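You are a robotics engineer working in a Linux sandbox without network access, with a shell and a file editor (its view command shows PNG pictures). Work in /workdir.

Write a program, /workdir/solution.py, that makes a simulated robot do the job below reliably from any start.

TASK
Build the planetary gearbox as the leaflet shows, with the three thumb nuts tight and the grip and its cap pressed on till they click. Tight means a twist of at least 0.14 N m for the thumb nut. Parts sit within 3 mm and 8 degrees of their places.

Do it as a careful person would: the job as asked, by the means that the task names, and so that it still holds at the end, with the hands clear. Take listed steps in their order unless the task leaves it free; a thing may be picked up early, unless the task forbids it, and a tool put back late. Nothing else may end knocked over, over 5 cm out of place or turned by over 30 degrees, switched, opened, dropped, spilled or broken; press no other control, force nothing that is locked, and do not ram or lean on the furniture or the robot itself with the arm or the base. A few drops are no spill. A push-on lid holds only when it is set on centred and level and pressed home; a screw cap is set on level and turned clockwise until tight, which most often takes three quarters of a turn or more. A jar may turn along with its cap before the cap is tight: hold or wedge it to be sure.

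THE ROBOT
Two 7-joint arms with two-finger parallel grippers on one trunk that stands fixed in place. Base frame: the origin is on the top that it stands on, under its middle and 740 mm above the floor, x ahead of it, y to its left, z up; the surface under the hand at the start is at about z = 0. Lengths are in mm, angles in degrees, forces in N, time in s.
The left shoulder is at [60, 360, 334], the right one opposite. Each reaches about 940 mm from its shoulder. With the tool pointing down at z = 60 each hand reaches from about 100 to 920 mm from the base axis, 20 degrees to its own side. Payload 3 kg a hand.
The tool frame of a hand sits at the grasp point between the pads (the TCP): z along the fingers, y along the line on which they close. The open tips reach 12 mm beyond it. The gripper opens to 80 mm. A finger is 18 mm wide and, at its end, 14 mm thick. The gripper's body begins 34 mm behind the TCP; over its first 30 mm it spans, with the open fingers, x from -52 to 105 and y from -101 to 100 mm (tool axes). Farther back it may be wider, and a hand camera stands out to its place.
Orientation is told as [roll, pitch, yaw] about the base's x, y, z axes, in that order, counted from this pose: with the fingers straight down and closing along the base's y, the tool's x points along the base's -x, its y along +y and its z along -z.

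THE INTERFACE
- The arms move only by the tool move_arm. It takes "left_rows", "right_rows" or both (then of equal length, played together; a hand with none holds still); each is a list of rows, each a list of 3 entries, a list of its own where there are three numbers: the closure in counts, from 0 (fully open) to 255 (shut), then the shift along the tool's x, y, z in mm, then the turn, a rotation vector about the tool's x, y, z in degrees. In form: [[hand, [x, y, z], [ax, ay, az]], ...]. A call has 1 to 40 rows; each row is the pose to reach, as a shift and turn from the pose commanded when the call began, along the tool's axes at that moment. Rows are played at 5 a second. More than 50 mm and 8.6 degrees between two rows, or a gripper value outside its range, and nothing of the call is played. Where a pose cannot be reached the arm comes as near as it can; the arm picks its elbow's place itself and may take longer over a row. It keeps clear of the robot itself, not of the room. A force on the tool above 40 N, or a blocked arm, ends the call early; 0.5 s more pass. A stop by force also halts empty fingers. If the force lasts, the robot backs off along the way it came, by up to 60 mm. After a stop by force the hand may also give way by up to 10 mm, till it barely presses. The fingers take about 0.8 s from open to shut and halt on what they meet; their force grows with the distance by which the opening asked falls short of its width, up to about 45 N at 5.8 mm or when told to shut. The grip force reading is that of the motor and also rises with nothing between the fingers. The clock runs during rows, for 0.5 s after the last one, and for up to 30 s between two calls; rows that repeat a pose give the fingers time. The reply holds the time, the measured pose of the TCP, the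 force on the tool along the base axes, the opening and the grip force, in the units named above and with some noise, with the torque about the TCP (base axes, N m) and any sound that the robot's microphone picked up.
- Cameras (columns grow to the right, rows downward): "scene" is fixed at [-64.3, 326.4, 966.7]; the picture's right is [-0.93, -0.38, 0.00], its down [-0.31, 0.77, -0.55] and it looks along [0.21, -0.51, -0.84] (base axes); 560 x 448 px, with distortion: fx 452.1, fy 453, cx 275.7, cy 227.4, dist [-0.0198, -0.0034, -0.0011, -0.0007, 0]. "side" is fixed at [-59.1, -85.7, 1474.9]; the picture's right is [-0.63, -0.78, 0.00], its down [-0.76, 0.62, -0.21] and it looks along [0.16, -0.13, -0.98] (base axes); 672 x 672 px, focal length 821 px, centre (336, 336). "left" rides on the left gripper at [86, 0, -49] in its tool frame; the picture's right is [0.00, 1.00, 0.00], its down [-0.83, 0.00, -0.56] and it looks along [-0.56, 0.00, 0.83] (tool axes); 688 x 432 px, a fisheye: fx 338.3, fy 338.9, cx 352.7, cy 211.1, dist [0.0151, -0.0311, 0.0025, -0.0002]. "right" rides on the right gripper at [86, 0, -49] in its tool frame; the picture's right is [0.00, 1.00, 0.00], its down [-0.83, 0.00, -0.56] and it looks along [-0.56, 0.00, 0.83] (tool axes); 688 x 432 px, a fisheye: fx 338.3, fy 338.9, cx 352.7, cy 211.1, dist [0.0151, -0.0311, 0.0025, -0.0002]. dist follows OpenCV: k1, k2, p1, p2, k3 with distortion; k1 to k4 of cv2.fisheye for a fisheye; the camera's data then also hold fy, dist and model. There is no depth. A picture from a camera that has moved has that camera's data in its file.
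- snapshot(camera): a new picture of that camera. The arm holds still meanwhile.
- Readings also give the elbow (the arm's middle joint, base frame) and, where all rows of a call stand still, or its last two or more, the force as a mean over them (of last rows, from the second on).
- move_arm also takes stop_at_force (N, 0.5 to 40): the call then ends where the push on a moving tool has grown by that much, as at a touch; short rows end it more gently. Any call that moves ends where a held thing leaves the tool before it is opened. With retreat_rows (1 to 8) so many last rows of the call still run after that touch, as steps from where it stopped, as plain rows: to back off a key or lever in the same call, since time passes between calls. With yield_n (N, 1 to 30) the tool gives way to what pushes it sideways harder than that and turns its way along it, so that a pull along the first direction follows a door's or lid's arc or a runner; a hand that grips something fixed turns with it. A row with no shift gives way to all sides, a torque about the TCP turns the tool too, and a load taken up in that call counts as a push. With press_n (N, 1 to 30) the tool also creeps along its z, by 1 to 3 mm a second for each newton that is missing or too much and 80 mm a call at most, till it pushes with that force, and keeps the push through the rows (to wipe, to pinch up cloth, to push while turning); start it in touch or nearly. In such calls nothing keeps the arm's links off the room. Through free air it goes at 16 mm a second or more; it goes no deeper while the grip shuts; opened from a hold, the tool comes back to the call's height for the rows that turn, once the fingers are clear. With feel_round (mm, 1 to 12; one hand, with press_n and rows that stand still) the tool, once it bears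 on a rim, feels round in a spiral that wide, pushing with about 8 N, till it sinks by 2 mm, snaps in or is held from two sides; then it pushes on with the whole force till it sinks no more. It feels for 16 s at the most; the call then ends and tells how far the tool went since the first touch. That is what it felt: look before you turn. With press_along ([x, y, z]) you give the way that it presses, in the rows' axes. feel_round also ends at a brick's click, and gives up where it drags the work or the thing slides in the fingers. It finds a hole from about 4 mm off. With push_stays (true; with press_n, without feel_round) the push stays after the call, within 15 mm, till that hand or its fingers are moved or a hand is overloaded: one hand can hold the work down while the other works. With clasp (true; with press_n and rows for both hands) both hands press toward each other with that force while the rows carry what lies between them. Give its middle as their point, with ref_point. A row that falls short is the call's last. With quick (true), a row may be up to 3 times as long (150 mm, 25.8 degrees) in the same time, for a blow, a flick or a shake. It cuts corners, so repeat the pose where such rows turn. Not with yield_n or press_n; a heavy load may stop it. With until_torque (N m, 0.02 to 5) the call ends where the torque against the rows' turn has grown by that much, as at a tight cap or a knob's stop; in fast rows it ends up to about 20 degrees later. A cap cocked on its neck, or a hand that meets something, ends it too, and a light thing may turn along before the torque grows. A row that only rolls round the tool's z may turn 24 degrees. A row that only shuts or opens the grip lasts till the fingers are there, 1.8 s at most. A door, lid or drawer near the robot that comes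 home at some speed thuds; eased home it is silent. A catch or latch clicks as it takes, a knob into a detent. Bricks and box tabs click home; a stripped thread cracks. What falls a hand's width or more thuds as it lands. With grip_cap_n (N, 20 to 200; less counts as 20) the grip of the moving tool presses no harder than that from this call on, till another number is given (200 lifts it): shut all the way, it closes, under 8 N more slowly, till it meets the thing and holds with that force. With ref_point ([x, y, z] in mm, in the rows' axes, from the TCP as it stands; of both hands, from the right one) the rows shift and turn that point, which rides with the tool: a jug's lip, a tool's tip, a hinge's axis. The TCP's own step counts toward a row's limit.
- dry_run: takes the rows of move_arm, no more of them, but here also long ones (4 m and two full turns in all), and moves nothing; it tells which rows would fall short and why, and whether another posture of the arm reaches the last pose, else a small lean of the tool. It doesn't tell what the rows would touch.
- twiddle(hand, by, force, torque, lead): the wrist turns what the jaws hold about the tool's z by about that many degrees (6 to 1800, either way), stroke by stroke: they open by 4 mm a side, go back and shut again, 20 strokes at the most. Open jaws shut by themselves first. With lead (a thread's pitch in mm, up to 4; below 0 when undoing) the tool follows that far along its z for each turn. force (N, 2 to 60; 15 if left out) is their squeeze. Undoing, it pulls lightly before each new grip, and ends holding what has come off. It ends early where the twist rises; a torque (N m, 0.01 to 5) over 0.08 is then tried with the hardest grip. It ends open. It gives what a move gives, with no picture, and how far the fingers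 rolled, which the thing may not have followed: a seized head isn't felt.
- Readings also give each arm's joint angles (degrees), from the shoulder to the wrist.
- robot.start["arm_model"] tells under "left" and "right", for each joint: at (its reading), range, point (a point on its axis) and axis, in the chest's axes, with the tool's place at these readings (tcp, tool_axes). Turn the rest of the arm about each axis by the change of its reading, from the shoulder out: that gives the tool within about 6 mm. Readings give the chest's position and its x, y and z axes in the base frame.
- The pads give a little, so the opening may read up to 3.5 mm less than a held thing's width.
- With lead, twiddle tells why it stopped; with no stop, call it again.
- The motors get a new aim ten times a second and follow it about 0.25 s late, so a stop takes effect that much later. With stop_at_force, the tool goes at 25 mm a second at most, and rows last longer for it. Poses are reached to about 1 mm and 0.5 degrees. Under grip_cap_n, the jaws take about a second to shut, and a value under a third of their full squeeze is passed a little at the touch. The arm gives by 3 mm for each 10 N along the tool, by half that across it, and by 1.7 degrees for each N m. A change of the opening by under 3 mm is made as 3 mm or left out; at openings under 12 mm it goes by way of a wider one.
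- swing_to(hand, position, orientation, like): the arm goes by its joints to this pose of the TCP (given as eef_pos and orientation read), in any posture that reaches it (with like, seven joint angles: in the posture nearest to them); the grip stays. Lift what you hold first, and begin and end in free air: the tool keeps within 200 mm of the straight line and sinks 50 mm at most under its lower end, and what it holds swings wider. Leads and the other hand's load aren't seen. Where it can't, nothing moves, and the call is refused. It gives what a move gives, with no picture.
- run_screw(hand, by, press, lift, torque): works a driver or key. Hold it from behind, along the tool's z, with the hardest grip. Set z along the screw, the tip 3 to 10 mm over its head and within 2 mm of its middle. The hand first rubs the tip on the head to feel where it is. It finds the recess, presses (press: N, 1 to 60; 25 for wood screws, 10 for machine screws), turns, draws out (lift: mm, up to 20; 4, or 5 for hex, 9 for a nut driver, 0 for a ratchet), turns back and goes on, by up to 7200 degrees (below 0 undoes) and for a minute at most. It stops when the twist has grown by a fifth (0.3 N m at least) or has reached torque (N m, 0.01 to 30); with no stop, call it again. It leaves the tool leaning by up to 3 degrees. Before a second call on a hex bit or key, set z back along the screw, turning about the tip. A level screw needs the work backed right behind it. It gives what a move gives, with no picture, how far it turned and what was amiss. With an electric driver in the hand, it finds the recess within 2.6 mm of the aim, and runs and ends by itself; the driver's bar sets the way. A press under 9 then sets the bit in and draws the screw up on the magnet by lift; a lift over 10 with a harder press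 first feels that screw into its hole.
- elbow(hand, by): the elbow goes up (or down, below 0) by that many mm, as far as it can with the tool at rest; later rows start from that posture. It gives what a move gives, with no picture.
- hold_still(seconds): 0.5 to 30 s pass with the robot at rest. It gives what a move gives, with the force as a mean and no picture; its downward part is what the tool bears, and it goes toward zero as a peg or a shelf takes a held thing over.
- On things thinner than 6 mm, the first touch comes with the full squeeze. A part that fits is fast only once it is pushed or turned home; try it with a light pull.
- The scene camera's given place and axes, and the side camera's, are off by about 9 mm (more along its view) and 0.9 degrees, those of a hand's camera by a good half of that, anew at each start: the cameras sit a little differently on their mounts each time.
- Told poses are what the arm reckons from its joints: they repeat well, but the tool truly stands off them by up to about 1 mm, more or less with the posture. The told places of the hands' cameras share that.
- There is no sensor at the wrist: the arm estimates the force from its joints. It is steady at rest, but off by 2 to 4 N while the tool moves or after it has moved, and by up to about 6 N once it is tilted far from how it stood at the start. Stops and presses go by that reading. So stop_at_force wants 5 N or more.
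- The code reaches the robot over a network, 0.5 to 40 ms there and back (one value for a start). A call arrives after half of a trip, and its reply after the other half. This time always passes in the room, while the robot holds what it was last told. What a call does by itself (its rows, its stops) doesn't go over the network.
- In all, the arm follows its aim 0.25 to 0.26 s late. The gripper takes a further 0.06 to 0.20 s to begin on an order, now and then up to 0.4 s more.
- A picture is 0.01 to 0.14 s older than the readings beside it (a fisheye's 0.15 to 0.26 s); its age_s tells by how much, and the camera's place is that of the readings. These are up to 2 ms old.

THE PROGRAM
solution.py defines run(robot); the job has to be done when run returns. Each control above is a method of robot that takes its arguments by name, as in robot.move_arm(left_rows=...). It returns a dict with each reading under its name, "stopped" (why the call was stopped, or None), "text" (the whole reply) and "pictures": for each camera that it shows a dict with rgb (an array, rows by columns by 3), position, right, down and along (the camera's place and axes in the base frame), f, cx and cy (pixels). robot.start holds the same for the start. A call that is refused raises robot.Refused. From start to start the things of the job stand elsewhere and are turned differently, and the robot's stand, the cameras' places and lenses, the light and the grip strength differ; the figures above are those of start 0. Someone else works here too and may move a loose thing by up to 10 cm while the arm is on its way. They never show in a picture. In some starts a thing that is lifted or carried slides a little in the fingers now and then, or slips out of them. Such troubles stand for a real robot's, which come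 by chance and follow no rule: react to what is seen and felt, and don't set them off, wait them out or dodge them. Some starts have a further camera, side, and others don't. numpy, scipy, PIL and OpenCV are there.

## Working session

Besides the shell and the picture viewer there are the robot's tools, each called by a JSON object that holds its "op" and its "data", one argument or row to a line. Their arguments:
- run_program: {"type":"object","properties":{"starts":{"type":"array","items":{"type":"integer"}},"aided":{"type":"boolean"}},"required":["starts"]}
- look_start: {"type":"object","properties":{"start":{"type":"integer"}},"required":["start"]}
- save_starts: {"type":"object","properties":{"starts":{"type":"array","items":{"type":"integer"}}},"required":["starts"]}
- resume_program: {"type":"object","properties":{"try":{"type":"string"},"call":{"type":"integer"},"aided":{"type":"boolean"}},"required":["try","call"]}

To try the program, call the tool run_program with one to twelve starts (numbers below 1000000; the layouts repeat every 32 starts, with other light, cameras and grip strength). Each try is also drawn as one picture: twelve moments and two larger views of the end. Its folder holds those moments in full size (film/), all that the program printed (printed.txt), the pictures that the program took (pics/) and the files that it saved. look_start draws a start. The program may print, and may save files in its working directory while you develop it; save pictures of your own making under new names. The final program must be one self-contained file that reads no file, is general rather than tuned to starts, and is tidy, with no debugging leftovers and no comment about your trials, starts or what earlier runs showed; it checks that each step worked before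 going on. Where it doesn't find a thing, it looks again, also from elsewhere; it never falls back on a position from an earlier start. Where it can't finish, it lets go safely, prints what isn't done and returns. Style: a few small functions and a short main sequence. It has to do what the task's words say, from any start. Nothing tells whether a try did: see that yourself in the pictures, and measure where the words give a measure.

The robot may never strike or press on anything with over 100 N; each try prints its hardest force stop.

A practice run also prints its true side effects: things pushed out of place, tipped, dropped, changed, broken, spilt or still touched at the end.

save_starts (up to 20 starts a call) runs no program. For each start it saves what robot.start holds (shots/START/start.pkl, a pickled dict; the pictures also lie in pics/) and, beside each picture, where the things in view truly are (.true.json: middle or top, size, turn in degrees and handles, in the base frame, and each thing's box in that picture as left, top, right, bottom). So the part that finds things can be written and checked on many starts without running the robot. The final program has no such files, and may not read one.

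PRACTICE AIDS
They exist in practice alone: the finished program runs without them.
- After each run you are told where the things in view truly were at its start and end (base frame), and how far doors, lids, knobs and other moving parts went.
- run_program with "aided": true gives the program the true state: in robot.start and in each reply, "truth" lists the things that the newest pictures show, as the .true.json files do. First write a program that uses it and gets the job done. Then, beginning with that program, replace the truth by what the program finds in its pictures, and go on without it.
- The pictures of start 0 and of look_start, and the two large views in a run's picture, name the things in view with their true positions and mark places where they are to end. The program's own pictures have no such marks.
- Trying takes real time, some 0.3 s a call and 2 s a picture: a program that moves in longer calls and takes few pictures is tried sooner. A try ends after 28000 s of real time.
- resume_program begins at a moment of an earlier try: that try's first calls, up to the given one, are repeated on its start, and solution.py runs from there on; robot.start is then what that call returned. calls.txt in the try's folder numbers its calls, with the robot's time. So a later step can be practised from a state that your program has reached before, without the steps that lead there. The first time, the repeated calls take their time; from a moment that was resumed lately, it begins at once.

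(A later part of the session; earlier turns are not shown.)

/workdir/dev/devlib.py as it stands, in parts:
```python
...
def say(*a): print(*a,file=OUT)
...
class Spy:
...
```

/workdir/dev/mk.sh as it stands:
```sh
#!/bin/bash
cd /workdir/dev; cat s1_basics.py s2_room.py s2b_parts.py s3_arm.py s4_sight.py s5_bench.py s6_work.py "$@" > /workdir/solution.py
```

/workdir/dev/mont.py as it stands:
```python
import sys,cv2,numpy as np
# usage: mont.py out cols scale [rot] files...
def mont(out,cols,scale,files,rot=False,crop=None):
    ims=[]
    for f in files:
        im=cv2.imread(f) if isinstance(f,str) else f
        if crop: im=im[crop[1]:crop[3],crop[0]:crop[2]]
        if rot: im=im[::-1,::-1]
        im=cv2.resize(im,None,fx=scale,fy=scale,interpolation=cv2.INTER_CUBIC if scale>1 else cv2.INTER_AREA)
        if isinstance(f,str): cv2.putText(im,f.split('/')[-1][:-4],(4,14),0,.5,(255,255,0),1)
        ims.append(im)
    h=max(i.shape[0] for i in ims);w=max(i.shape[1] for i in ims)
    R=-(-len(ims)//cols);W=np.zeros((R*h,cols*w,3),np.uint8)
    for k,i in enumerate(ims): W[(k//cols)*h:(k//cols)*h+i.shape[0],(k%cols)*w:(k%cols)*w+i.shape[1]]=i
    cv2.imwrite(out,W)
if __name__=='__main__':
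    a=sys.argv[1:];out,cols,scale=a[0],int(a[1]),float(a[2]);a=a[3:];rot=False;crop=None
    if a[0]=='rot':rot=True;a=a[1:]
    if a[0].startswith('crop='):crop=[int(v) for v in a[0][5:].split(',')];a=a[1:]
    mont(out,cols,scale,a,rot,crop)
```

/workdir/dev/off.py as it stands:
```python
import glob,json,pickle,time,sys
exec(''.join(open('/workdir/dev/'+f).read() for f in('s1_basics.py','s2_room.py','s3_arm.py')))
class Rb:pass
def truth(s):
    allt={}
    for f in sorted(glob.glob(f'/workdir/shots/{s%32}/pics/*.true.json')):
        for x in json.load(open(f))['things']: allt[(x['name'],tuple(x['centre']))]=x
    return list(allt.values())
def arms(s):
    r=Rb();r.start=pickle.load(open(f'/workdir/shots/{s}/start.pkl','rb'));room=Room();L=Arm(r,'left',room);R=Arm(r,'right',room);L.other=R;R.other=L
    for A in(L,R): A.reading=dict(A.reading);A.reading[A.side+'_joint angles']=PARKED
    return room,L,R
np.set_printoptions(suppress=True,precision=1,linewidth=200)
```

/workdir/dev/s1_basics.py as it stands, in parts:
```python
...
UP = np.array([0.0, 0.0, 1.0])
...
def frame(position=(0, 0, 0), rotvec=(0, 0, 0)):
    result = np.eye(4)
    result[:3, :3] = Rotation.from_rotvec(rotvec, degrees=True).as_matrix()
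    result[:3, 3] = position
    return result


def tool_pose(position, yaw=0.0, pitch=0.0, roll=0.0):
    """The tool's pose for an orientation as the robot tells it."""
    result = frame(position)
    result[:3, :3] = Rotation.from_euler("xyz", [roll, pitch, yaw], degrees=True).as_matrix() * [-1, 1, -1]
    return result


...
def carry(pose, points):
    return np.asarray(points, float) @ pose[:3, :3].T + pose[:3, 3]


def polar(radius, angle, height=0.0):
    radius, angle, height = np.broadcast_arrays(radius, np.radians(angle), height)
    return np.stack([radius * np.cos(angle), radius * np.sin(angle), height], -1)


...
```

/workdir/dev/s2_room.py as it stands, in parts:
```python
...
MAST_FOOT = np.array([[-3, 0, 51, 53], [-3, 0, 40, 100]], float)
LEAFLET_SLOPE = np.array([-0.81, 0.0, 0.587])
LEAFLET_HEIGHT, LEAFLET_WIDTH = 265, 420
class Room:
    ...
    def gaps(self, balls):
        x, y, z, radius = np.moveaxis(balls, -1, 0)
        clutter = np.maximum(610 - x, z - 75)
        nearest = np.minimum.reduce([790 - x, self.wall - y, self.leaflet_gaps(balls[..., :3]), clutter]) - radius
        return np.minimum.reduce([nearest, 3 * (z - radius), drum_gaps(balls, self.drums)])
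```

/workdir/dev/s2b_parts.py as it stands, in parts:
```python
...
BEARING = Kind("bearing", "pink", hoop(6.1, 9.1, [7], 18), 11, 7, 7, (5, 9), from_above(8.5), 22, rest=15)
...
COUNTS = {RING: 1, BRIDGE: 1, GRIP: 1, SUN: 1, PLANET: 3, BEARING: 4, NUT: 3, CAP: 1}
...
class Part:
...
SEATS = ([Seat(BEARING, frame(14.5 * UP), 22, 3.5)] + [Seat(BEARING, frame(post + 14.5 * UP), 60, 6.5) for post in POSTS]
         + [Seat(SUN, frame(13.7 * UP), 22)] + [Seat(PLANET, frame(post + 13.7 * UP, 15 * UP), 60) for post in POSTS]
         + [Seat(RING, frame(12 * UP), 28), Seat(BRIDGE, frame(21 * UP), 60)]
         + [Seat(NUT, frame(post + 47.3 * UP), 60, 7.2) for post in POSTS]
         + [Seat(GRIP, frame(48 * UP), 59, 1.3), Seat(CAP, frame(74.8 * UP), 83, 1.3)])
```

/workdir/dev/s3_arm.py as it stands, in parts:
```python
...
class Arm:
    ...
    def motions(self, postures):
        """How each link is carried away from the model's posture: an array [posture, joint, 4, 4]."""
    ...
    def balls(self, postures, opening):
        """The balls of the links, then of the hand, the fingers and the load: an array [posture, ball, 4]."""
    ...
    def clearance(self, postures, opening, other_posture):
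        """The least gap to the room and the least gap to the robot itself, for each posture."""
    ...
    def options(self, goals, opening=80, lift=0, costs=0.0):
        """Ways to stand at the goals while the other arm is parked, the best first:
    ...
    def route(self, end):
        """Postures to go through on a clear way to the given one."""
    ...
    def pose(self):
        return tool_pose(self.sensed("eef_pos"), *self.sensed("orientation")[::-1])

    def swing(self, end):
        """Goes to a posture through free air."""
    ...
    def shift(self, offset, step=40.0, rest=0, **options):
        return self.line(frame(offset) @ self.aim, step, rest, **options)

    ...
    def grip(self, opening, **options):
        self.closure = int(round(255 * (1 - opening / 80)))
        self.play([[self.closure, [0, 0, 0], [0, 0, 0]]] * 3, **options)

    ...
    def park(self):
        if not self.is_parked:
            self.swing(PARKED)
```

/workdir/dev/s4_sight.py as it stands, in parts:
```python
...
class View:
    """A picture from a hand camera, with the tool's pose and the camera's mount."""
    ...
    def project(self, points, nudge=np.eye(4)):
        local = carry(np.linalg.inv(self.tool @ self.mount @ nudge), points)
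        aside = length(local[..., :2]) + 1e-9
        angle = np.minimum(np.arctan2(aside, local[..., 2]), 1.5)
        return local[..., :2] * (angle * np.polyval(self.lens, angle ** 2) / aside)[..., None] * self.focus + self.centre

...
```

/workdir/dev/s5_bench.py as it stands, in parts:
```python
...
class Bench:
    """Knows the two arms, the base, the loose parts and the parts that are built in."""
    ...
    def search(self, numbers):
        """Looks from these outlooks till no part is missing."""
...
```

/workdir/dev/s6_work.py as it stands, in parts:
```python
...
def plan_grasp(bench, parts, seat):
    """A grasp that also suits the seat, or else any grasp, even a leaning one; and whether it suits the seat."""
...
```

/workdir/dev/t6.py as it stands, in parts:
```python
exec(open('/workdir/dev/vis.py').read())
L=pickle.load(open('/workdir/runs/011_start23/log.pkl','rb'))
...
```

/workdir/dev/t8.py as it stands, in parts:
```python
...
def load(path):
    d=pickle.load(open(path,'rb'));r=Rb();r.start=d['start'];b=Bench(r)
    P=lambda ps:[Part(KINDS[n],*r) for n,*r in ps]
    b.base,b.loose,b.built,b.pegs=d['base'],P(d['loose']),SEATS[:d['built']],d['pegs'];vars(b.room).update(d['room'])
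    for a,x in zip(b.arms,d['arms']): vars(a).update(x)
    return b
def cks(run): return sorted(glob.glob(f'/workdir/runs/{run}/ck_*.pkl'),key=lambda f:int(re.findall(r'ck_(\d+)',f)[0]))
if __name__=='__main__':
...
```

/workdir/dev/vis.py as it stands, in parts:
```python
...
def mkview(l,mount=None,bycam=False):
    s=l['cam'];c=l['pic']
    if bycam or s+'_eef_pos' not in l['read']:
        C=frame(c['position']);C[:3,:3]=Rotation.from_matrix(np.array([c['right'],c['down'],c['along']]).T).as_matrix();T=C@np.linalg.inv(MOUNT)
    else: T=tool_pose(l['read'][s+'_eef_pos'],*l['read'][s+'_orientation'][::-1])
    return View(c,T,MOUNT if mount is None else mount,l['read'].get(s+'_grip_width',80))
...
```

```bash
cd /workdir/runs/014_start70; ls film pics | head -60; cat > /workdir/dev/t10.py <<'E'
exec(open('/workdir/dev/t8.py').read().split("if __name__")[0])
b=load('/workdir/runs/014_start70/ck_86.pkl');b2=load('/workdir/runs/014_start70/ck_89.pkl')
(arm,part,hold,q),direct=plan_grasp(b,[p for p in b.loose if p.kind is BEARING],SEATS[0])
print(arm.side,arm.posture,q,part.place)
arm.reading=dict(arm.reading);arm.reading['left_grip_width']=34
r=arm.route(q);print(r)
print('stopped at',b2.arms[1].posture,b2.arms[1].pose[:3,3])
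s=arm.posture
for e in r:
    P=np.linspace(s,e,12);g=np.array(arm.clearance(P,34,arm.other.posture));tips=(arm.motions(P)[:,6]@arm.tool)[:,:3,3]
    for p,t,x in zip(P,tips,g.T): print(p,t,x)
    s=e
A=b2.arms[1];B=A.balls([A.posture],34)[0];g=b2.room.gaps(B);k=g.argmin();print(g[k],k,B[k])
print([ (t['name'],t['centre'],t['size'],t['yaw']) for t in truth(70) if 'leaf' in t['name']])
E
python3 /workdir/dev/t10.py
```

```text
film:
00_0s.png
01_11s.png
02_22s.png
03_28s.png
04_41s.png
05_54s.png
06_66s.png
07_77s.png
08_88s.png
09_94s.png
10_113s.png
11_121s.png

pics:
000_left.json
000_left.png
000_right.json
000_right.png
000_scene.json
000_scene.png
000_side.json
000_side.png
008_right.json
008_right.png
012_right.json
012_right.png
015_right.json
015_right.png
019_right.json
019_right.png
022_right.json
022_right.png
026_right.json
026_right.png
029_right.json
029_right.png
033_right.json
033_right.png
036_right.json
036_right.png
044_right.json
044_right.png
050_right.json
050_right.png
054_right.json
054_right.png
057_right.json
057_right.png
062_left.json
062_left.png
066_left.json
066_left.png
069_left.json
069_left.png
073_left.json
073_left.png
076_left.json
076_left.png
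080_left.jsonTraceback (most recent call last):
  File "/workdir/dev/t10.py", line 1, in <module>
    exec(open('/workdir/dev/t8.py').read().split("if __name__")[0])
    ~~~~^^^^^^^^^^^^^^^^^^^^^^^^^^^^^^^^^^^^^^^^^^^^^^^^^^^^^^^^^^^
  File "<string>", line 1
    exec(open('/workdir/dev/plan.py').read().split("
                                                   ^
SyntaxError: unterminated string literal (detected at line 1)
```

```bash
cd /workdir/dev; cat > ol.py <<'E'
# offline helpers
exec(open('/workdir/dev/plan.py').read().split("if __"+"name__")[0])
import glob,re
from mont import mont
KINDS={k.name:k for k in COUNTS}
def load(path):
    d=pickle.load(open(path,'rb'));r=Rb();r.start=d['start'];b=Bench(r)
    P=lambda ps:[Part(KINDS[n],*r) for n,*r in ps]
    b.base,b.loose,b.built,b.pegs=d['base'],P(d['loose']),SEATS[:d['built']],d['pegs'];vars(b.room).update(d['room'])
    for a,x in zip(b.arms,d['arms']): vars(a).update(x)
    return b
def cks(run): return sorted(glob.glob(f'/workdir/runs/{run}/ck_*.pkl'),key=lambda f:int(re.findall(r'ck_(\d+)',f)[0]))
def logs(run): return pickle.load(open(f'/workdir/runs/{run}/log.pkl','rb'))
def mkview(l):
    s=l['cam'];T=tool_pose(l['read'][s+'_eef_pos'],*l['read'][s+'_orientation'][::-1])
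    return View(l['pic'],T,l['mount'],l['read'].get(s+'_grip_width',80))
_v=open('/workdir/dev/vis.py').read(); exec(_v[_v.index('def bgr'):])
E
sed -i '1s/.*/exec(open("\/workdir\/dev\/ol.py").read())/' t10.py; python3 t10.py
```

```text
left [-37.9 -11.5  -2.2 134.2  -2.3  98.    7. ] [ 74.6  27.4  -0.  119.3  -0.   33.3 -15.4] [ 215.6 -205.3]
[array([ 18.4,   1. ,  -0.9, 119.8,  -0.9,  75. ,  -4.2]), array([ 74.6,  27.4,  -0. , 119.3,  -0. ,  33.3, -15.4])]
stopped at [ 28.6   9.4   6.5 119.2  -0.7  62.6  -7.4] [494.6  54.9 237.9]
[-37.9 -11.5  -2.2 134.2  -2.3  98.    7. ] [297.5 570.9 307.6] [ 85.9 214.2]
[-32.8 -10.4  -2.1 132.9  -2.2  95.9   6. ] [328.6 556.7 305.8] [106.  224.5]
[-27.7  -9.2  -2.  131.6  -2.   93.8   5. ] [359.2 538.6 304.3] [129.6 235.1]
[-22.6  -8.1  -1.8 130.3  -1.9  91.7   3.9] [388.6 516.5 302.9] [156.4 241.3]
[-17.4  -7.   -1.7 128.9  -1.8  89.6   2.9] [416.4 490.5 301.8] [186.3 237.2]
[-12.3  -5.8  -1.6 127.6  -1.7  87.5   1.9] [442.1 460.7 300.8] [160.7 233.5]
[ -7.2  -4.7  -1.5 126.3  -1.5  85.5   0.9] [465.3 427.2 300.1] [121.5 230.4]
[ -2.1  -3.6  -1.3 125.   -1.4  83.4  -0.1] [485.3 390.4 299.7] [ 88.8 227.8]
[  3.   -2.4  -1.2 123.7  -1.3  81.3  -1.1] [502.  350.5 299.4] [ 84.9 225.9]
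[  8.1  -1.3  -1.1 122.4  -1.1  79.2  -2.2] [514.7 307.8 299.4] [ 59.8 224.5]
[ 13.2  -0.2  -1.  121.1  -1.   77.1  -3.2] [523.1 262.7 299.7] [ 55.  223.8]
[ 18.4   1.   -0.9 119.8  -0.9  75.   -4.2] [526.9 215.7 300.1] [ 57.3 223.8]
[ 18.4   1.   -0.9 119.8  -0.9  75.   -4.2] [526.9 215.7 300.1] [ 57.3 223.8]
[ 23.5   3.4  -0.8 119.7  -0.8  71.2  -5.2] [523.9 168.6 281.7] [ 47.1 224.4]
[ 28.6   5.8  -0.7 119.7  -0.7  67.4  -6.2] [515.5 121.4 263.1] [ 35.8 225.7]
[ 33.7   8.2  -0.6 119.6  -0.6  63.6  -7.2] [501.5  74.6 244.3] [ 36.7 227.6]
[ 38.8  10.6  -0.5 119.6  -0.6  59.8  -8.3] [482.1  28.9 225.5] [ 42.3 230.1]
[ 43.9  13.   -0.5 119.6  -0.5  56.   -9.3] [457.3 -14.9 206.6] [ 52.5 233.1]
[ 49.   15.4  -0.4 119.5  -0.4  52.2 -10.3] [427.5 -56.1 187.6] [ 67.  218.7]
[ 54.2  17.8  -0.3 119.5  -0.3  48.4 -11.3] [392.9 -94.3 168.6] [ 85.7 202.2]
[ 59.3  20.2  -0.2 119.4  -0.2  44.6 -12.3] [ 353.9 -128.8  149.7] [105.9 184.5]
[ 64.4  22.6  -0.2 119.4  -0.2  40.9 -13.3] [ 311.  -159.1  130.9] [ 91.9 159. ]
[ 69.5  25.   -0.1 119.4  -0.1  37.1 -14.4] [ 264.7 -184.7  112.1] [ 81.1 123.9]
[ 74.6  27.4  -0.  119.3  -0.   33.3 -15.4] [ 215.6 -205.3   93.5] [61.8 71.5]
37.155877535760865 27 [556.5 105.8 292.7  25. ]
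[('gearbox leaflet', [530.0, -18.0, 133.0], [420.0, 193.0, 265.0], -85.0)]
```

View /workdir/runs/014_start70/film/11_121s.png

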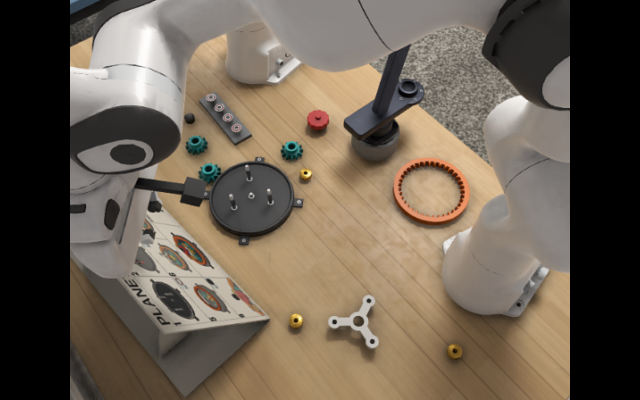

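```bash
cd /workdir/dev; cat > t11.py <<'E'
exec(open("/workdir/dev/ol.py").read())
ims=[]
for s,idx in((70,(11,22,24,25)),):
  L=logs(f'014_start{s}');b=load(cks(f'014_start{s}')[0])
  for i in idx:
    l=L[i];l['mount']=b.arms[l['cam']=='left'].mount;v=mkview(l);im=bgr(v)
    for (d,h),c in(((0,0),(0,255,0)),((193,265),(0,0,255)),((96,265),(255,0,0)),((140,265),(255,0,255))):
        for q in v.project(carry(b.room.leaflet,np.linspace((d,-210,h),(d,210,h),60))): cv2.circle(im,tuple(q.round().astype(int).tolist()),1,c,-1)
    ims.append(im)
mont('/tmp/a.png',2,1,ims)
E
python3 t11.py
```

```text
(no output)
```

View /tmp/a.png

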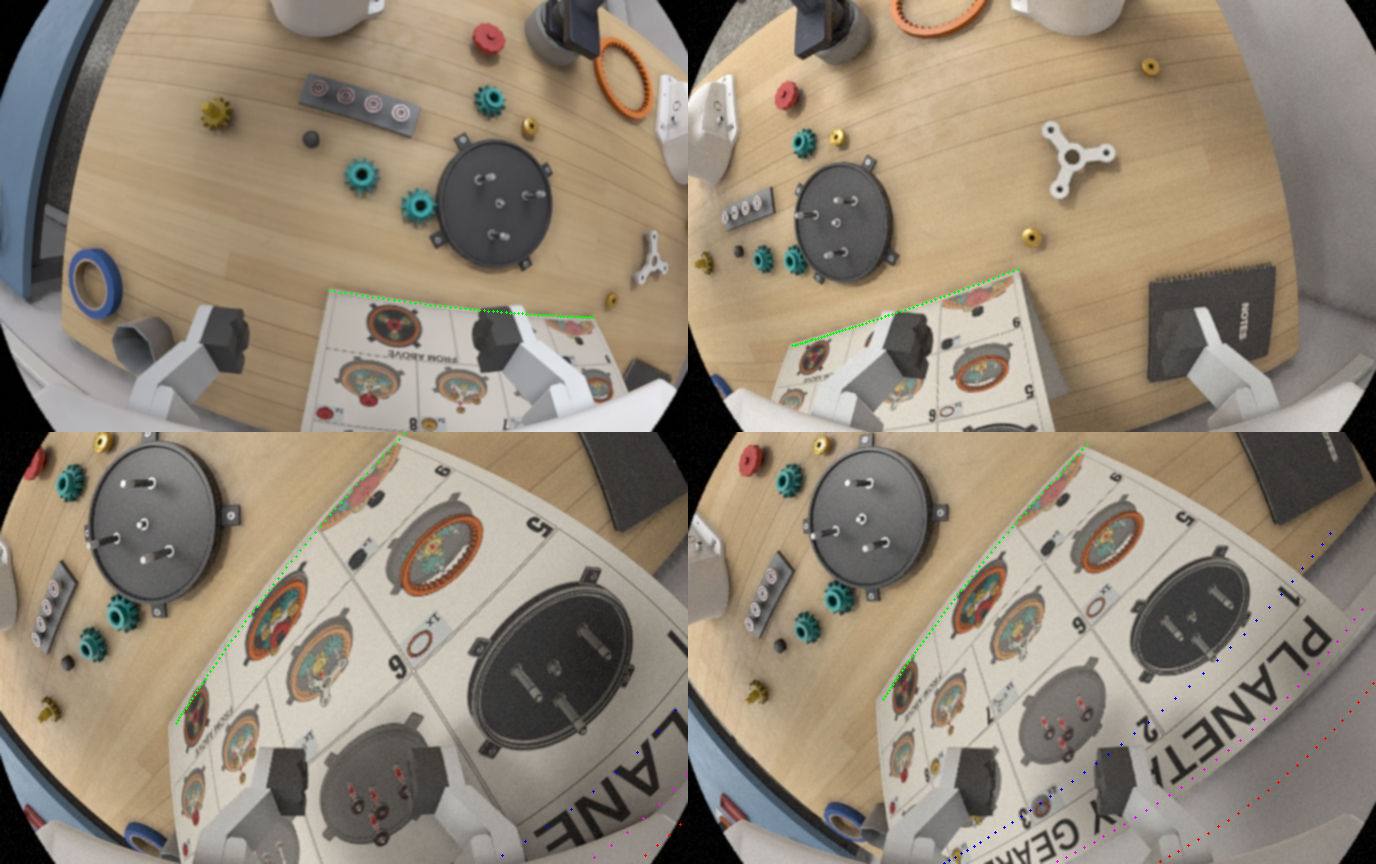

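```bash
cd /workdir/dev; sed -i 's/LEAFLET_SLOPE = np.array(\[-0.81, 0.0, 0.587\])/LEAFLET_SLOPE = np.array([-0.9, 0.0, 0.436])/' s2_room.py; cat e11.py; cut -c1-420 /workdir/runs/015_start23/out.txt | head -30; python3 - <<'E'
exec(open("/workdir/dev/ol.py").read())
print({tuple(t['size']) for s in range(32) for t in truth(s) if 'leaf' in t['name']})
r=pickle.load(open('/workdir/shots/0/start.pkl','rb'));print(r['arm_model']['right']['range'],r['arm_model']['left']['range'])
E
```

```text
CASES=[('left',[22.5,5.6,16.6,101.8,-11.4,75.7,2.7],[52.6,35.1,24.9,109.6,-22.1,40.,4.7]),
('left',[21.2,22.3,11.8,94.3,-10.,82.,3.7],[69.7,69.1,14.,44.4,-14.2,67.7,-9.7]),
('right',[58.3,28.9,11.,93.3,-11.4,60.7,15.6],[53.8,55.1,30.2,78.4,-30.4,54.7,-29.]),
('right',[66.7,-7.6,-20.3,116.5,-61.8,57.5,57.],[132.5,13.4,-48.7,150.2,-153.7,-23.1,117.]),
('right',[59.6,-16.,-11.,121.7,-53.,54.9,-25.7],[117.3,15.9,-47.,148.,-150.3,-23.9,-46.1]),
('left',[-93.,22.1,53.8,144.5,-54.2,67.5,-28.1],[-145.3,49.1,86.1,168.8,-84.1,49.3,-40.1])]
def raw(arm,q,like=True):
    g=arm.motions(q)[0,6]@arm.tool;ang=Rotation.from_matrix(g[:3,:3]*[-1,1,-1]).as_euler('xyz',degrees=True)
    try:
        arm.reading=arm.robot.swing_to(hand=arm.side,position=g[:3,3].tolist(),orientation=ang.tolist(),**(dict(like=list(map(float,q))) if like else {}));arm.aim=g;return True
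    except arm.robot.Refused as e: return False
def run(robot):
    b=Bench(Spy(robot));b.room.wall=850;b.room.leaflet=frame((528,-6,0));b.room.leaflet_reach=225
    for a in b.arms: a.shift((-30,0,70));a.park();a.grip(36)
    for side,q0,q1 in CASES:
        a=b.arms[side=='left'];a.other.park();q0,q1=np.array(q0),np.array(q1)
        try:
            a.swing(0.7*q0+0.3*q1);say('CASE',side,q1)
            for s in np.arange(.4,1.01,.06):
                q=q0+(q1-q0)*s;g=a.motions(q)[0,6]@a.tool;cl=np.array(a.clearance([q],36,PARKED))[:,0]
                txt=a.robot.dry_run(**{side+'_rows':a.rows_to(g,15)})['text']
                ok=raw(a,q);say(' %.2f'%s,ok,g[:3,3],cl,'got',a.posture-q if ok and abs(a.posture-q).max()>3 else '','' if 'every row' in txt else txt[:330].replace('\n',' '))
                if not ok:
                    st=a.line(g,10);say('   line',st,a.pose[:3,3]-g[:3,3],a.posture,np.array(a.clearance([a.posture],36,PARKED))[:,0])
                    if length(a.pose[:3,3]-g[:3,3])>5: break
            a.aim=a.pose;a.line(frame((30,0,80))@a.aim);a.park()
        except Trouble as e: say('TROUBLE',e)
#1 r move_  t1.0 [502.1, -179.0, 377.4] [0.1, -0.2, 0.0] F [1.3, 0.0, -1.9] Mz -0.01 w 79.9 
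#3 r move_  t4.3 [421.7, -360.0, 656.9] [-0.2, -0.1, 0.1] F [1.2, 0.7, -0.5] Mz 0.03 w 35.8 
#4 l move_  t5.2 [591.2, 287.6, 364.2] [0.0, -0.2, 0.0] F [1.0, -1.2, 1.1] Mz 0.03 w 79.9 
#6 l move_  t8.7 [421.1, 360.3, 657.0] [0.2, -0.1, -0.1] F [2.4, -0.9, -0.9] Mz 0.1 w 36.0 
CASE left [ 52.6  35.1  24.9 109.6 -22.1  40.    4.7]
 0.40 True [ 453.1  -120.16  274.49] [185.   161.23] got  
 0.46 True [ 434.42 -138.83  255.96] [172.98 161.68] got  
 0.52 True [ 414.19 -156.45  237.51] [164.39 166.82] got  
 0.58 True [ 392.48 -172.92  219.19] [176.97 176.68] got  
 0.64 True [ 369.35 -188.12  201.04] [166.95 165.53] got  
 0.70 True [ 344.9  -201.97  183.09] [171.03 144.89] got  
 0.76 True [ 319.21 -214.37  165.37] [195.01 126.42] got  
 0.82 True [ 292.36 -225.23  147.94] [220.22 110.55] got  
 0.88 True [ 264.48 -234.48  130.82] [237.28  86.01] got  
 0.94 True [ 235.65 -242.05  114.06] [253.09  63.21] got  
 1.00 False [ 206.01 -247.87   97.69] [260.06  40.41] got  left hand would fall short: row 3 (row 3: the arm would meet the robot's body; short by 7.0 mm and 1.0 degrees; no clear posture reaches the last pose from here; it does with the tool turned by [-1.0, 15.0, 0.0] degrees about the base axes)
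#30 l move_  t20.0 [212.4, -246.6, 101.0] [0.2, -0.1, -85.5] F [1.3, -0.5, 0.2] Mz 0.02 w 36.0 
   line None [6.39 1.27 3.31] [ 51.8  34.7  25.2 109.6 -22.4  40.3   4.8] [263.19  45.23]
#31 l move_  t21.2 [242.5, -246.0, 181.7] [0.2, -0.1, -85.5] F [1.3, -1.0, -0.9] Mz -0.16 w 36.0 
CASE left [ 69.7  69.1  14.   44.4 -14.2  67.7  -9.7]
 0.40 True [ 522.21 -165.03  215.71] [ 86.31 196.81] got  
 0.46 True [ 504.02 -197.43  204.8 ] [ 93.14 185.35] got  
 0.52 True [ 483.55 -228.58  193.52] [101.76 179.49] got  
 0.58 True [ 460.9  -258.31  181.9 ] [112.09 179.8 ] got  
 0.64 True [ 436.2  -286.44  169.96] [124.07 184.18] got  
 0.70 True [ 409.59 -312.82  157.73] [117.08 168.06] got  
 0.76 True [ 381.23 -337.3   145.24] [127.75 151.78] got  
 0.82 True [ 351.27 -359.76  132.53] [157.26 134.38] got  
 0.88 True [ 319.9  -380.07  119.61] [186.3  103.27] got  
 0.94 True [ 287.29 -398.13  106.53] [204.86  71.27] got  
{(420.0, 193.0, 265.0)}
[[-164.0, 164.0], [-99.0, 99.0], [-164.0, 164.0], [6.0, 174.0], [-164.0, 164.0], [-33.0, 179.0], [-209.0, 119.0]] [[-164.0, 164.0], [-99.0, 99.0], [-164.0, 164.0], [6.0, 174.0], [-164.0, 164.0], [-33.0, 179.0], [-209.0, 119.0]]
```

```bash
cd /workdir/dev; cat > e12.py <<'E'
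def rel(a,g):
    c=np.linalg.inv(a.aim)@g;return [a.closure,c[:3,3].tolist(),Rotation.from_matrix(c[:3,:3]).as_rotvec(degrees=True).tolist()]
def run(robot):
    b=Bench(Spy(robot));b.room.wall=850;b.room.leaflet=frame((528,-6,0));b.room.leaflet_reach=225
    b.room.drums=np.array([[0,0,2000,70.]])
    for a in b.arms: a.shift((-30,0,70));a.park();a.grip(36)
    R,L=b.arms;res=[]
    def P(c,phi,r,z,yaw,lean,roll=0): return frame(np.r_[c,0]+polar(r,phi,z),(phi+yaw)*UP)@frame(rotvec=(0,lean,0))@frame(rotvec=(roll,0,0))@tool_pose((0,0,0))
    t0=time.time()
    for name,a,c,phi,r0,leans in (('other',L,R.shoulder[:2],45,290,(0,)),('mast',R,(0,0),-30,230,(0,)),('mast',R,(0,0),0,230,(0,)),('mast',R,(0,0),-80,200,(0,)),('own',R,R.shoulder[:2],0,230,(0,25,45)),('own',R,R.shoulder[:2],90,200,(0,25,45))):
      a.other.park()
      for lean0 in leans:
        for yaw in range(0,360,30):
            inward=lambda lean:lean*(1 if np.cos(np.radians(yaw))>-.1 else -1)
            hover=P(c,phi,r0,130,yaw,inward(lean0))
            opts=a.options([hover],36)
            if not opts: say(name,phi,lean0,yaw,'no option');continue
            try: a.swing(opts[0][2])
            except Trouble as e: say(name,phi,lean0,yaw,'T',str(e)[:80]);continue
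            for lean,z in ([(0,15),(0,60),(25,15),(-25,15),(45,15),(-45,15)] if name!='own' else [(inward(lean0),15),(inward(lean0),60)]):
                rs=np.linspace(r0,40,36)
                rows=[rel(a,P(c,phi,r0,130,yaw,lean))]+[rel(a,P(c,phi,r,z,yaw,lean)) for r in rs]
                txt=robot.dry_run(**{a.side+'_rows':rows})['text']
                res.append(dict(name=name,side=a.side,c=c,phi=phi,yaw=yaw,lean=lean,z=z,rs=rs,q=a.posture,txt=txt,aim=a.aim))
                say(name,phi,yaw,lean,z,'%.0f'%(time.time()-t0),txt[:200].replace('\n',' '))
            pickle.dump(res,open('probe.pkl','wb'))
E
./mk.sh devlib.py e12.py
```

```text
(no output)
```

{"op": "run_program", "data": {
  "starts": [23]
}}

```text
start 23: the program ran to its end; ended at 333 s after 527 calls; force stops 0; side effects: none; picture: runs/016_start23/film.png
truly, at the start (base frame, mm): skate bearing middle [231.0, -149.0, 19.0], turned -87.0 degrees; skate bearing middle [234.0, -185.0, 19.0], turned -87.0 degrees; skate bearing middle [236.0, -221.0, 19.0], turned -87.0 degrees; skate bearing middle [238.0, -257.0, 19.0], turned -87.0 degrees; sun gear middle [334.0, -269.0, 23.0], turned 57.0 degrees; planet gear middle [425.0, -339.0, 12.0], turned -56.0 degrees; planet gear middle [144.0, -151.0, 12.0], turned -130.0 degrees; planet gear middle [459.0, -170.0, 12.0], turned 49.0 degrees; ring gear middle [166.0, 101.0, 8.0], turned 71.0 degrees; three-armed bridge middle [371.0, 364.0, 13.0], turned 26.0 degrees; thumb nut middle [474.0, 123.0, 7.0], turned -44.0 degrees; thumb nut middle [389.0, 257.0, 7.0], turned -110.0 degrees; thumb nut middle [315.0, 234.0, 7.0], turned 90.0 degrees; hand grip middle [363.0, -128.0, 18.0], turned -161.0 degrees; centre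 cap middle [293.0, -188.0, 8.0], turned -140.0 degrees; gearbox leaflet middle [624.0, -6.0, 133.0], turned -89.0 degrees
truly, at the end (base frame, mm): skate bearing middle [231.0, -149.0, 19.0], turned -87.0 degrees; skate bearing middle [234.0, -185.0, 19.0], turned -87.0 degrees; skate bearing middle [236.0, -221.0, 19.0], turned -87.0 degrees; skate bearing middle [238.0, -257.0, 19.0], turned -87.0 degrees; sun gear middle [334.0, -269.0, 23.0], turned 57.0 degrees; planet gear middle [425.0, -339.0, 12.0], turned -56.0 degrees; planet gear middle [144.0, -151.0, 12.0], turned -130.0 degrees; planet gear middle [467.0, -221.0, 12.0], turned 47.0 degrees; ring gear middle [166.0, 101.0, 8.0], turned 71.0 degrees; three-armed bridge middle [371.0, 364.0, 13.0], turned 26.0 degrees; thumb nut middle [474.0, 123.0, 7.0], turned -44.0 degrees; thumb nut middle [389.0, 257.0, 7.0], turned -110.0 degrees; thumb nut middle [315.0, 234.0, 7.0], turned 90.0 degrees; hand grip middle [343.0, -154.0, 18.0], turned -165.0 degrees; centre cap middle [293.0, -188.0, 8.0], turned -140.0 degrees; bearing holder middle [235.0, -203.0, 10.0], turned -87.0 degrees
```

```bash
cd /workdir/runs/016_start23; head -3 <(grep -v '^#' out.txt); python3 - <<'E'
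import pickle,re,collections,numpy as np
res=pickle.load(open('probe.pkl','rb'));print(len(res));print(res[0]['txt'][:900])
C=collections.Counter()
for r in res:
    for m in re.findall(r'row \d+: ([^;]*);',r['txt']): C[m]+=1
print(C)
E
grep -c 'no option' out.txt; grep ' T ' out.txt | head -20; tail -1 out.txt
```

```text
other 45 0 0 15 3 left hand would fall short: row 14, 15, 16, 17, 18, 19, 20, 21, 22, 23, 24, 25, 26, 27, 28, 29, 30, 31, 32, 33, 34, 35, 36, 37 (row 14: the arm would meet the robot's body; short by 10.0 mm and 0.0 de
other 45 0 0 60 4 left hand would fall short: row 14, 15, 16, 17, 18, 19, 20, 21, 22, 23, 24, 25, 26, 27, 28, 29, 30, 31, 32, 33, 34, 35, 36, 37 (row 14: the arm would meet the other arm; short by 10.0 mm and 0.0 degre
other 45 0 25 15 4 left hand would fall short: row 19, 20, 21, 22, 23, 24, 25, 26, 27, 28, 29, 30, 31, 32, 33, 34, 35, 36, 37 (row 19: the arm would meet the robot's body; short by 6.0 mm and 0.0 degrees; no clear postu
338
left hand would fall short: row 14, 15, 16, 17, 18, 19, 20, 21, 22, 23, 24, 25, 26, 27, 28, 29, 30, 31, 32, 33, 34, 35, 36, 37 (row 14: the arm would meet the robot's body; short by 10.0 mm and 0.0 degrees; no clear posture reaches the last pose from here)
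Counter({"the arm would meet the robot's body": 265, 'joint 5, 6 at its end (1 is at the shoulder)': 31, 'joint 3 at its end (1 is at the shoulder)': 9, 'joint 4 at its end (1 is at the shoulder)': 8, 'the arm would meet the other arm': 4, 'joint 4, 5 at its end (1 is at the shoulder)': 4, 'joint 4, 7 at its end (1 is at the shoulder)': 4, 'joint 1, 5 at its end (1 is at the shoulder)': 4, 'joint 6 at its end (1 is at the shoulder)': 3, "the arm can't take that pose from this posture": 2, 'joint 1, 5, 7 at its end (1 is at the shoulder)': 1, 'joint 5 at its end (1 is at the shoulder)': 1, 'joint 4, 6 at its end (1 is at the shoulder)': 1, 'joint 3, 7 at its end (1 is at the shoulder)': 1})
21
mast -80 0 90 T the right arm can't swing there: it found no way there; nothing moved
mast -80 0 120 T the right arm can't swing there: it found no way there; nothing moved
mast -80 0 150 T the right arm can't swing there: it found no way there; nothing moved
mast -80 0 180 T the right arm can't swing there: it found no way there; nothing moved
mast -80 0 210 T the right arm can't swing there: it found no way there; nothing moved
mast -80 0 240 T the right arm can't swing there: it found no way there; nothing moved
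mast -80 0 270 T the right arm can't swing there: it found no way there; nothing moved
own 0 0 0 T the right arm can't swing there: it found no way there; nothing moved
own 0 0 30 T the right arm can't swing there: it found no way there; nothing moved
own 0 45 240 T the right arm can't swing there: it found no way there; nothing moved
own 90 45 60 T the right arm can't swing there: it found no way there; nothing moved
own 90 45 240 T the right arm can't swing there: it found no way there; nothing moved
own 90 330 45 60 401 right hand would fall short: row 18, 19, 20, 21, 22, 23, 24, 25, 26, 27, 28, 29, 30, 31, 32, 33, 34, 35, 36, 37 (row 18: the arm would meet the robot's body; short by 5.0 mm and 0.0 degrees; no clear 
```

```bash
cd /workdir/runs/016_start23; python3 - <<'E'
import pickle,re,collections,numpy as np
res=pickle.load(open('probe.pkl','rb'));T=collections.defaultdict(dict)
for r in res:
    m=re.search(r'\(row (\d+): ([^;]*); short by ([\d.]+) mm and ([\d.]+)',r['txt'])
    if not m: s='ok'
    else:
        k=int(m[1]);why=m[2];why='' if 'body' in why else 'A' if 'other' in why else 'j'+''.join(re.findall(r'\d',why)[:-1]) if 'joint' in why else 'P'
        s=('%.0f'%(r['rs'][k-2]+float(m[3])) if k>2 else f'row{k}')+why
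    T[(r['name'],r['phi'],r['lean'],r['z'])][r['yaw']]=s+('F' if abs(r['q'][4])>90 else '')
print(' '*22,' '.join('%8d'%y for y in range(0,360,30)))
for k,v in T.items(): print('%-22s'%str(k).replace(' ','').replace("'",''),' '.join('%8s'%v.get(y,'-') for y in range(0,360,30)))
E
```

```text
                              0       30       60       90      120      150      180      210      240      270      300      330
(other,45,0,15)             214      194      194      205      194      158      157      157      193      208      193      194
(other,45,0,60)            214A      194      194      205      194      158      157      157      193      208      193      194
(other,45,25,15)            175      168      173      205      215      212      215      201      217      204      173      168
(other,45,-25,15)           247      213      215      205      173      137      133      137      173      205      217      204
(other,45,45,15)            138      139      158      202      224    row1A    row1A      253      232      202      157      139
(other,45,-45,15)          row1      253      224      202      158      116      110      116      158      202      233    row1A
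(mast,-30,0,15)            143F     110F     125F     145F     132F      84F      85F      94F     126F     145F     124F     110F
(mast,-30,0,60)            123F     104F     104F     129F      99F      71F      70F      88F     104F     129F     105F     105F
(mast,-30,25,15)            96F row1j56F row1j56F row1j56F  row1j6F row1j56F     224F    row2F     167F  row1j3F      88F      77F
(mast,-30,-25,15)          189F    row2F     168F  row1j3F      88F    row2F      61F row1j56F row1j56F row1j56F row1j56F row1j56F
(mast,-30,45,15)       row1j56F row1j56F row1j56F row1j56F row1j56F row1j56F row1j56F row1j157F    row1F   row1PF    row1F      61F
(mast,-30,-45,15)      row1j56F    row1F    row1F   row1PF    row1F      62F row1j56F row1j56F row1j56F row1j56F row1j56F row1j56F
(mast,0,0,15)               143       89      126      145      124       85       85       84      127      146      148       93
(mast,0,0,60)               122       72       97      123       94       72       70       72       98      123      143       72
(mast,0,25,15)               89       83       94      147      150      120      135      123   row2j6      148       88       85
(mast,0,-25,15)             182      131     row2      146       90       66       61       67       94      148      223      197
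(mast,0,45,15)               48       62       82      147      166      164      218      170  row1j46      147       81       61
(mast,0,-45,15)             221   row2j6   row2j5      146       81       61       47       62       82      147     row1     row1
(mast,-80,0,15)           row2F    row2F    row2F        -        -        -        -        -        -        -    row2F    row2F
(mast,-80,0,60)           row2F    row2F    row2F        -        -        -        -        -        -        -    row2F    row2F
(mast,-80,25,15)       row1j45F row1j45F    row1F        -        -        -        -        -        -        -    row1F    row1F
(mast,-80,-25,15)      row1j56F row1j56F    row1F        -        -        -        -        -        -        - row1j56F row1j56F
(mast,-80,45,15)       row1j45F row1j45F    row1F        -        -        -        -        -        -        -    row1F    row1F
(mast,-80,-45,15)      row1j56F row1j56F    row1F        -        -        -        -        -        -        - row1j56F row1j56F
(own,0,0,15)                  -        -     193F     207F     188F     156F     156F     159F     194F     203F     189F     196F
(own,0,0,60)                  -        -     197F     206F     188F     186F     175F     154F     194F     203F     190F     196F
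(own,0,25,15)               173      170        -     203F        -        -        -        -        -     202F        -      167
(own,0,25,60)               170      173        -     203F        -        -        -        -        -     202F        -    166j4
(own,0,-25,15)                -        -        -        -        -   150j47   166j47      170        -        -        -        -
(own,0,-25,60)                -        -        -        -        -   169j47   184j47      198        -        -        -        -
(own,0,45,15)               135      136      160        -        -        -        -        -        -        -      150      137
(own,0,45,60)             119j4      132      160        -        -        -        -        -        -        -    150j4    128j4
(own,0,-45,15)                -        -        -        -      150      114      108      116        -        -        -        -
(own,0,-45,60)                -        -        -        -    150j4    128j4    119j4      132        -        -        -        -
(own,90,0,15)          row2j15F row2j15F  row2j3F    row2F  row2j3F  row2j3F  row2j3F  row2j3F  row2j3F    row2F  row2j3F row2j37F
(own,90,0,60)          row2j15F row2j15F     189F    row2F     194F     159F     159F     166F     190F    row2F     194F     190F
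(own,90,25,15)                -        -        -        -        -        -        -        -        -    row2F        -        -
(own,90,25,60)                -        -        -        -        -        -        -        -        -    row2F        -        -
(own,90,45,15)              136        -        -        -        -        -        -        -        -        -      160      137
(own,90,45,60)              117        -        -        -        -        -        -        -        -        -      160      132
(own,90,-45,15)               -        -        -        -      160      116      109        -        -        -        -        -
(own,90,-45,60)               -        -        -        -      160      132    119j4        -        -        -        -        -
```

```bash
cd /workdir/dev
cat > e13.py <<'E'
def rel(a,g):
    c=np.linalg.inv(a.aim)@g;return [a.closure,c[:3,3].tolist(),Rotation.from_matrix(c[:3,:3]).as_rotvec(degrees=True).tolist()]
def run(robot):
    b=Bench(Spy(robot));b.room.wall=850;b.room.leaflet=frame((528,-6,0));b.room.leaflet_reach=225
    b.room.drums=np.array([[0,0,2000,30.]])
    for a in b.arms: a.shift((-30,0,70));a.park()
    R,L=b.arms;res=[]
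    def P(c,phi,r,z,yaw,lean,roll=0): return frame(np.r_[c,0]+polar(r,phi,z),(phi+yaw)*UP)@frame(rotvec=(0,lean,0))@frame(rotvec=(roll,0,0))@tool_pose((0,0,0))
    a=R;c=R.shoulder[:2]
    for lean in(30,45,50,55,60,65,-20,-25,-30,-35):
        g=P(c,-40,260 if lean>0 else 380,110,0,lean);opts=a.options([g],80)
        if not opts: say('no',lean);continue
        a.swing(opts[0][2]);a.shift(-65*UP,15);a.shift(-38*UP,1,stop_at_force=5)
        r=robot.hold_still(seconds=1);say('TOUCH',lean,r['right_eef_pos'],r['right_orientation'],r['right_wrist_force'],r['right_moment'])
        if lean in(55,-25): robot.snapshot(camera='scene');robot.snapshot(camera='right')
        a.shift(80*UP)
    for phi in (0,-60,-90,112,-112):
      for lean0,z in ((45,16),(50,18),(55,21),(60,26)):
        for yaw in (-50,-40,-30,-15,0,15,30,40,50):
            r0=170
            opts=a.options([P(c,phi,r0,110,yaw,lean0)],80)
            if not opts: say(phi,lean0,yaw,'no option');continue
            try: a.swing(opts[0][2])
            except Trouble as e: say(phi,lean0,yaw,'T',str(e)[:80]);continue
            rs=np.linspace(r0,80,31)
            rows=[rel(a,P(c,phi,r0,110,yaw,lean0))]+[rel(a,P(c,phi,r,z,yaw,lean0)) for r in rs]
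            txt=robot.dry_run(**{a.side+'_rows':rows})['text']
            res.append(dict(name='own',side=a.side,c=c,phi=phi,yaw=yaw,lean=lean0,z=z,rs=rs,q=a.posture,txt=txt,aim=a.aim))
            pickle.dump(res,open('probe.pkl','wb'))
E
./mk.sh devlib.py e13.py
```

```text
(no output)
```

{"op": "run_program", "data": {
  "starts": [23]
}}

```text
start 23: the program ran to its end; ended at 317 s after 388 calls; force stops 0; side effects: none; picture: runs/017_start23/film.png
truly, at the start (base frame, mm): skate bearing middle [231.0, -149.0, 19.0], turned -87.0 degrees; skate bearing middle [234.0, -185.0, 19.0], turned -87.0 degrees; skate bearing middle [236.0, -221.0, 19.0], turned -87.0 degrees; skate bearing middle [238.0, -257.0, 19.0], turned -87.0 degrees; sun gear middle [334.0, -269.0, 23.0], turned 57.0 degrees; planet gear middle [425.0, -339.0, 12.0], turned -56.0 degrees; planet gear middle [144.0, -151.0, 12.0], turned -130.0 degrees; planet gear middle [459.0, -170.0, 12.0], turned 49.0 degrees; ring gear middle [166.0, 101.0, 8.0], turned 71.0 degrees; three-armed bridge middle [371.0, 364.0, 13.0], turned 26.0 degrees; thumb nut middle [474.0, 123.0, 7.0], turned -44.0 degrees; thumb nut middle [389.0, 257.0, 7.0], turned -110.0 degrees; thumb nut middle [315.0, 234.0, 7.0], turned 90.0 degrees; hand grip middle [363.0, -128.0, 18.0], turned -161.0 degrees; centre cap middle [293.0, -188.0, 8.0], turned -140.0 degrees; gearbox leaflet middle [624.0, -6.0, 133.0], turned -89.0 degrees
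truly, at the end (base frame, mm): skate bearing middle [231.0, -149.0, 19.0], turned -87.0 degrees; skate bearing middle [234.0, -185.0, 19.0], turned -87.0 degrees; skate bearing middle [236.0, -221.0, 19.0], turned -87.0 degrees; skate bearing middle [238.0, -257.0, 19.0], turned -87.0 degrees; sun gear middle [334.0, -269.0, 23.0], turned 57.0 degrees; planet gear middle [425.0, -339.0, 12.0], turned -56.0 degrees; planet gear middle [144.0, -151.0, 12.0], turned -130.0 degrees; planet gear middle [459.0, -170.0, 12.0], turned 49.0 degrees; ring gear middle [166.0, 101.0, 8.0], turned 71.0 degrees; three-armed bridge middle [371.0, 364.0, 13.0], turned 26.0 degrees; thumb nut middle [474.0, 123.0, 7.0], turned -44.0 degrees; thumb nut middle [389.0, 257.0, 7.0], turned -110.0 degrees; thumb nut middle [315.0, 234.0, 7.0], turned 90.0 degrees; hand grip middle [363.0, -128.0, 18.0], turned -161.0 degrees; centre cap middle [293.0, -188.0, 8.0], turned -140.0 degrees; bearing holder middle [235.0, -203.0, 10.0], turned -87.0 degrees
```

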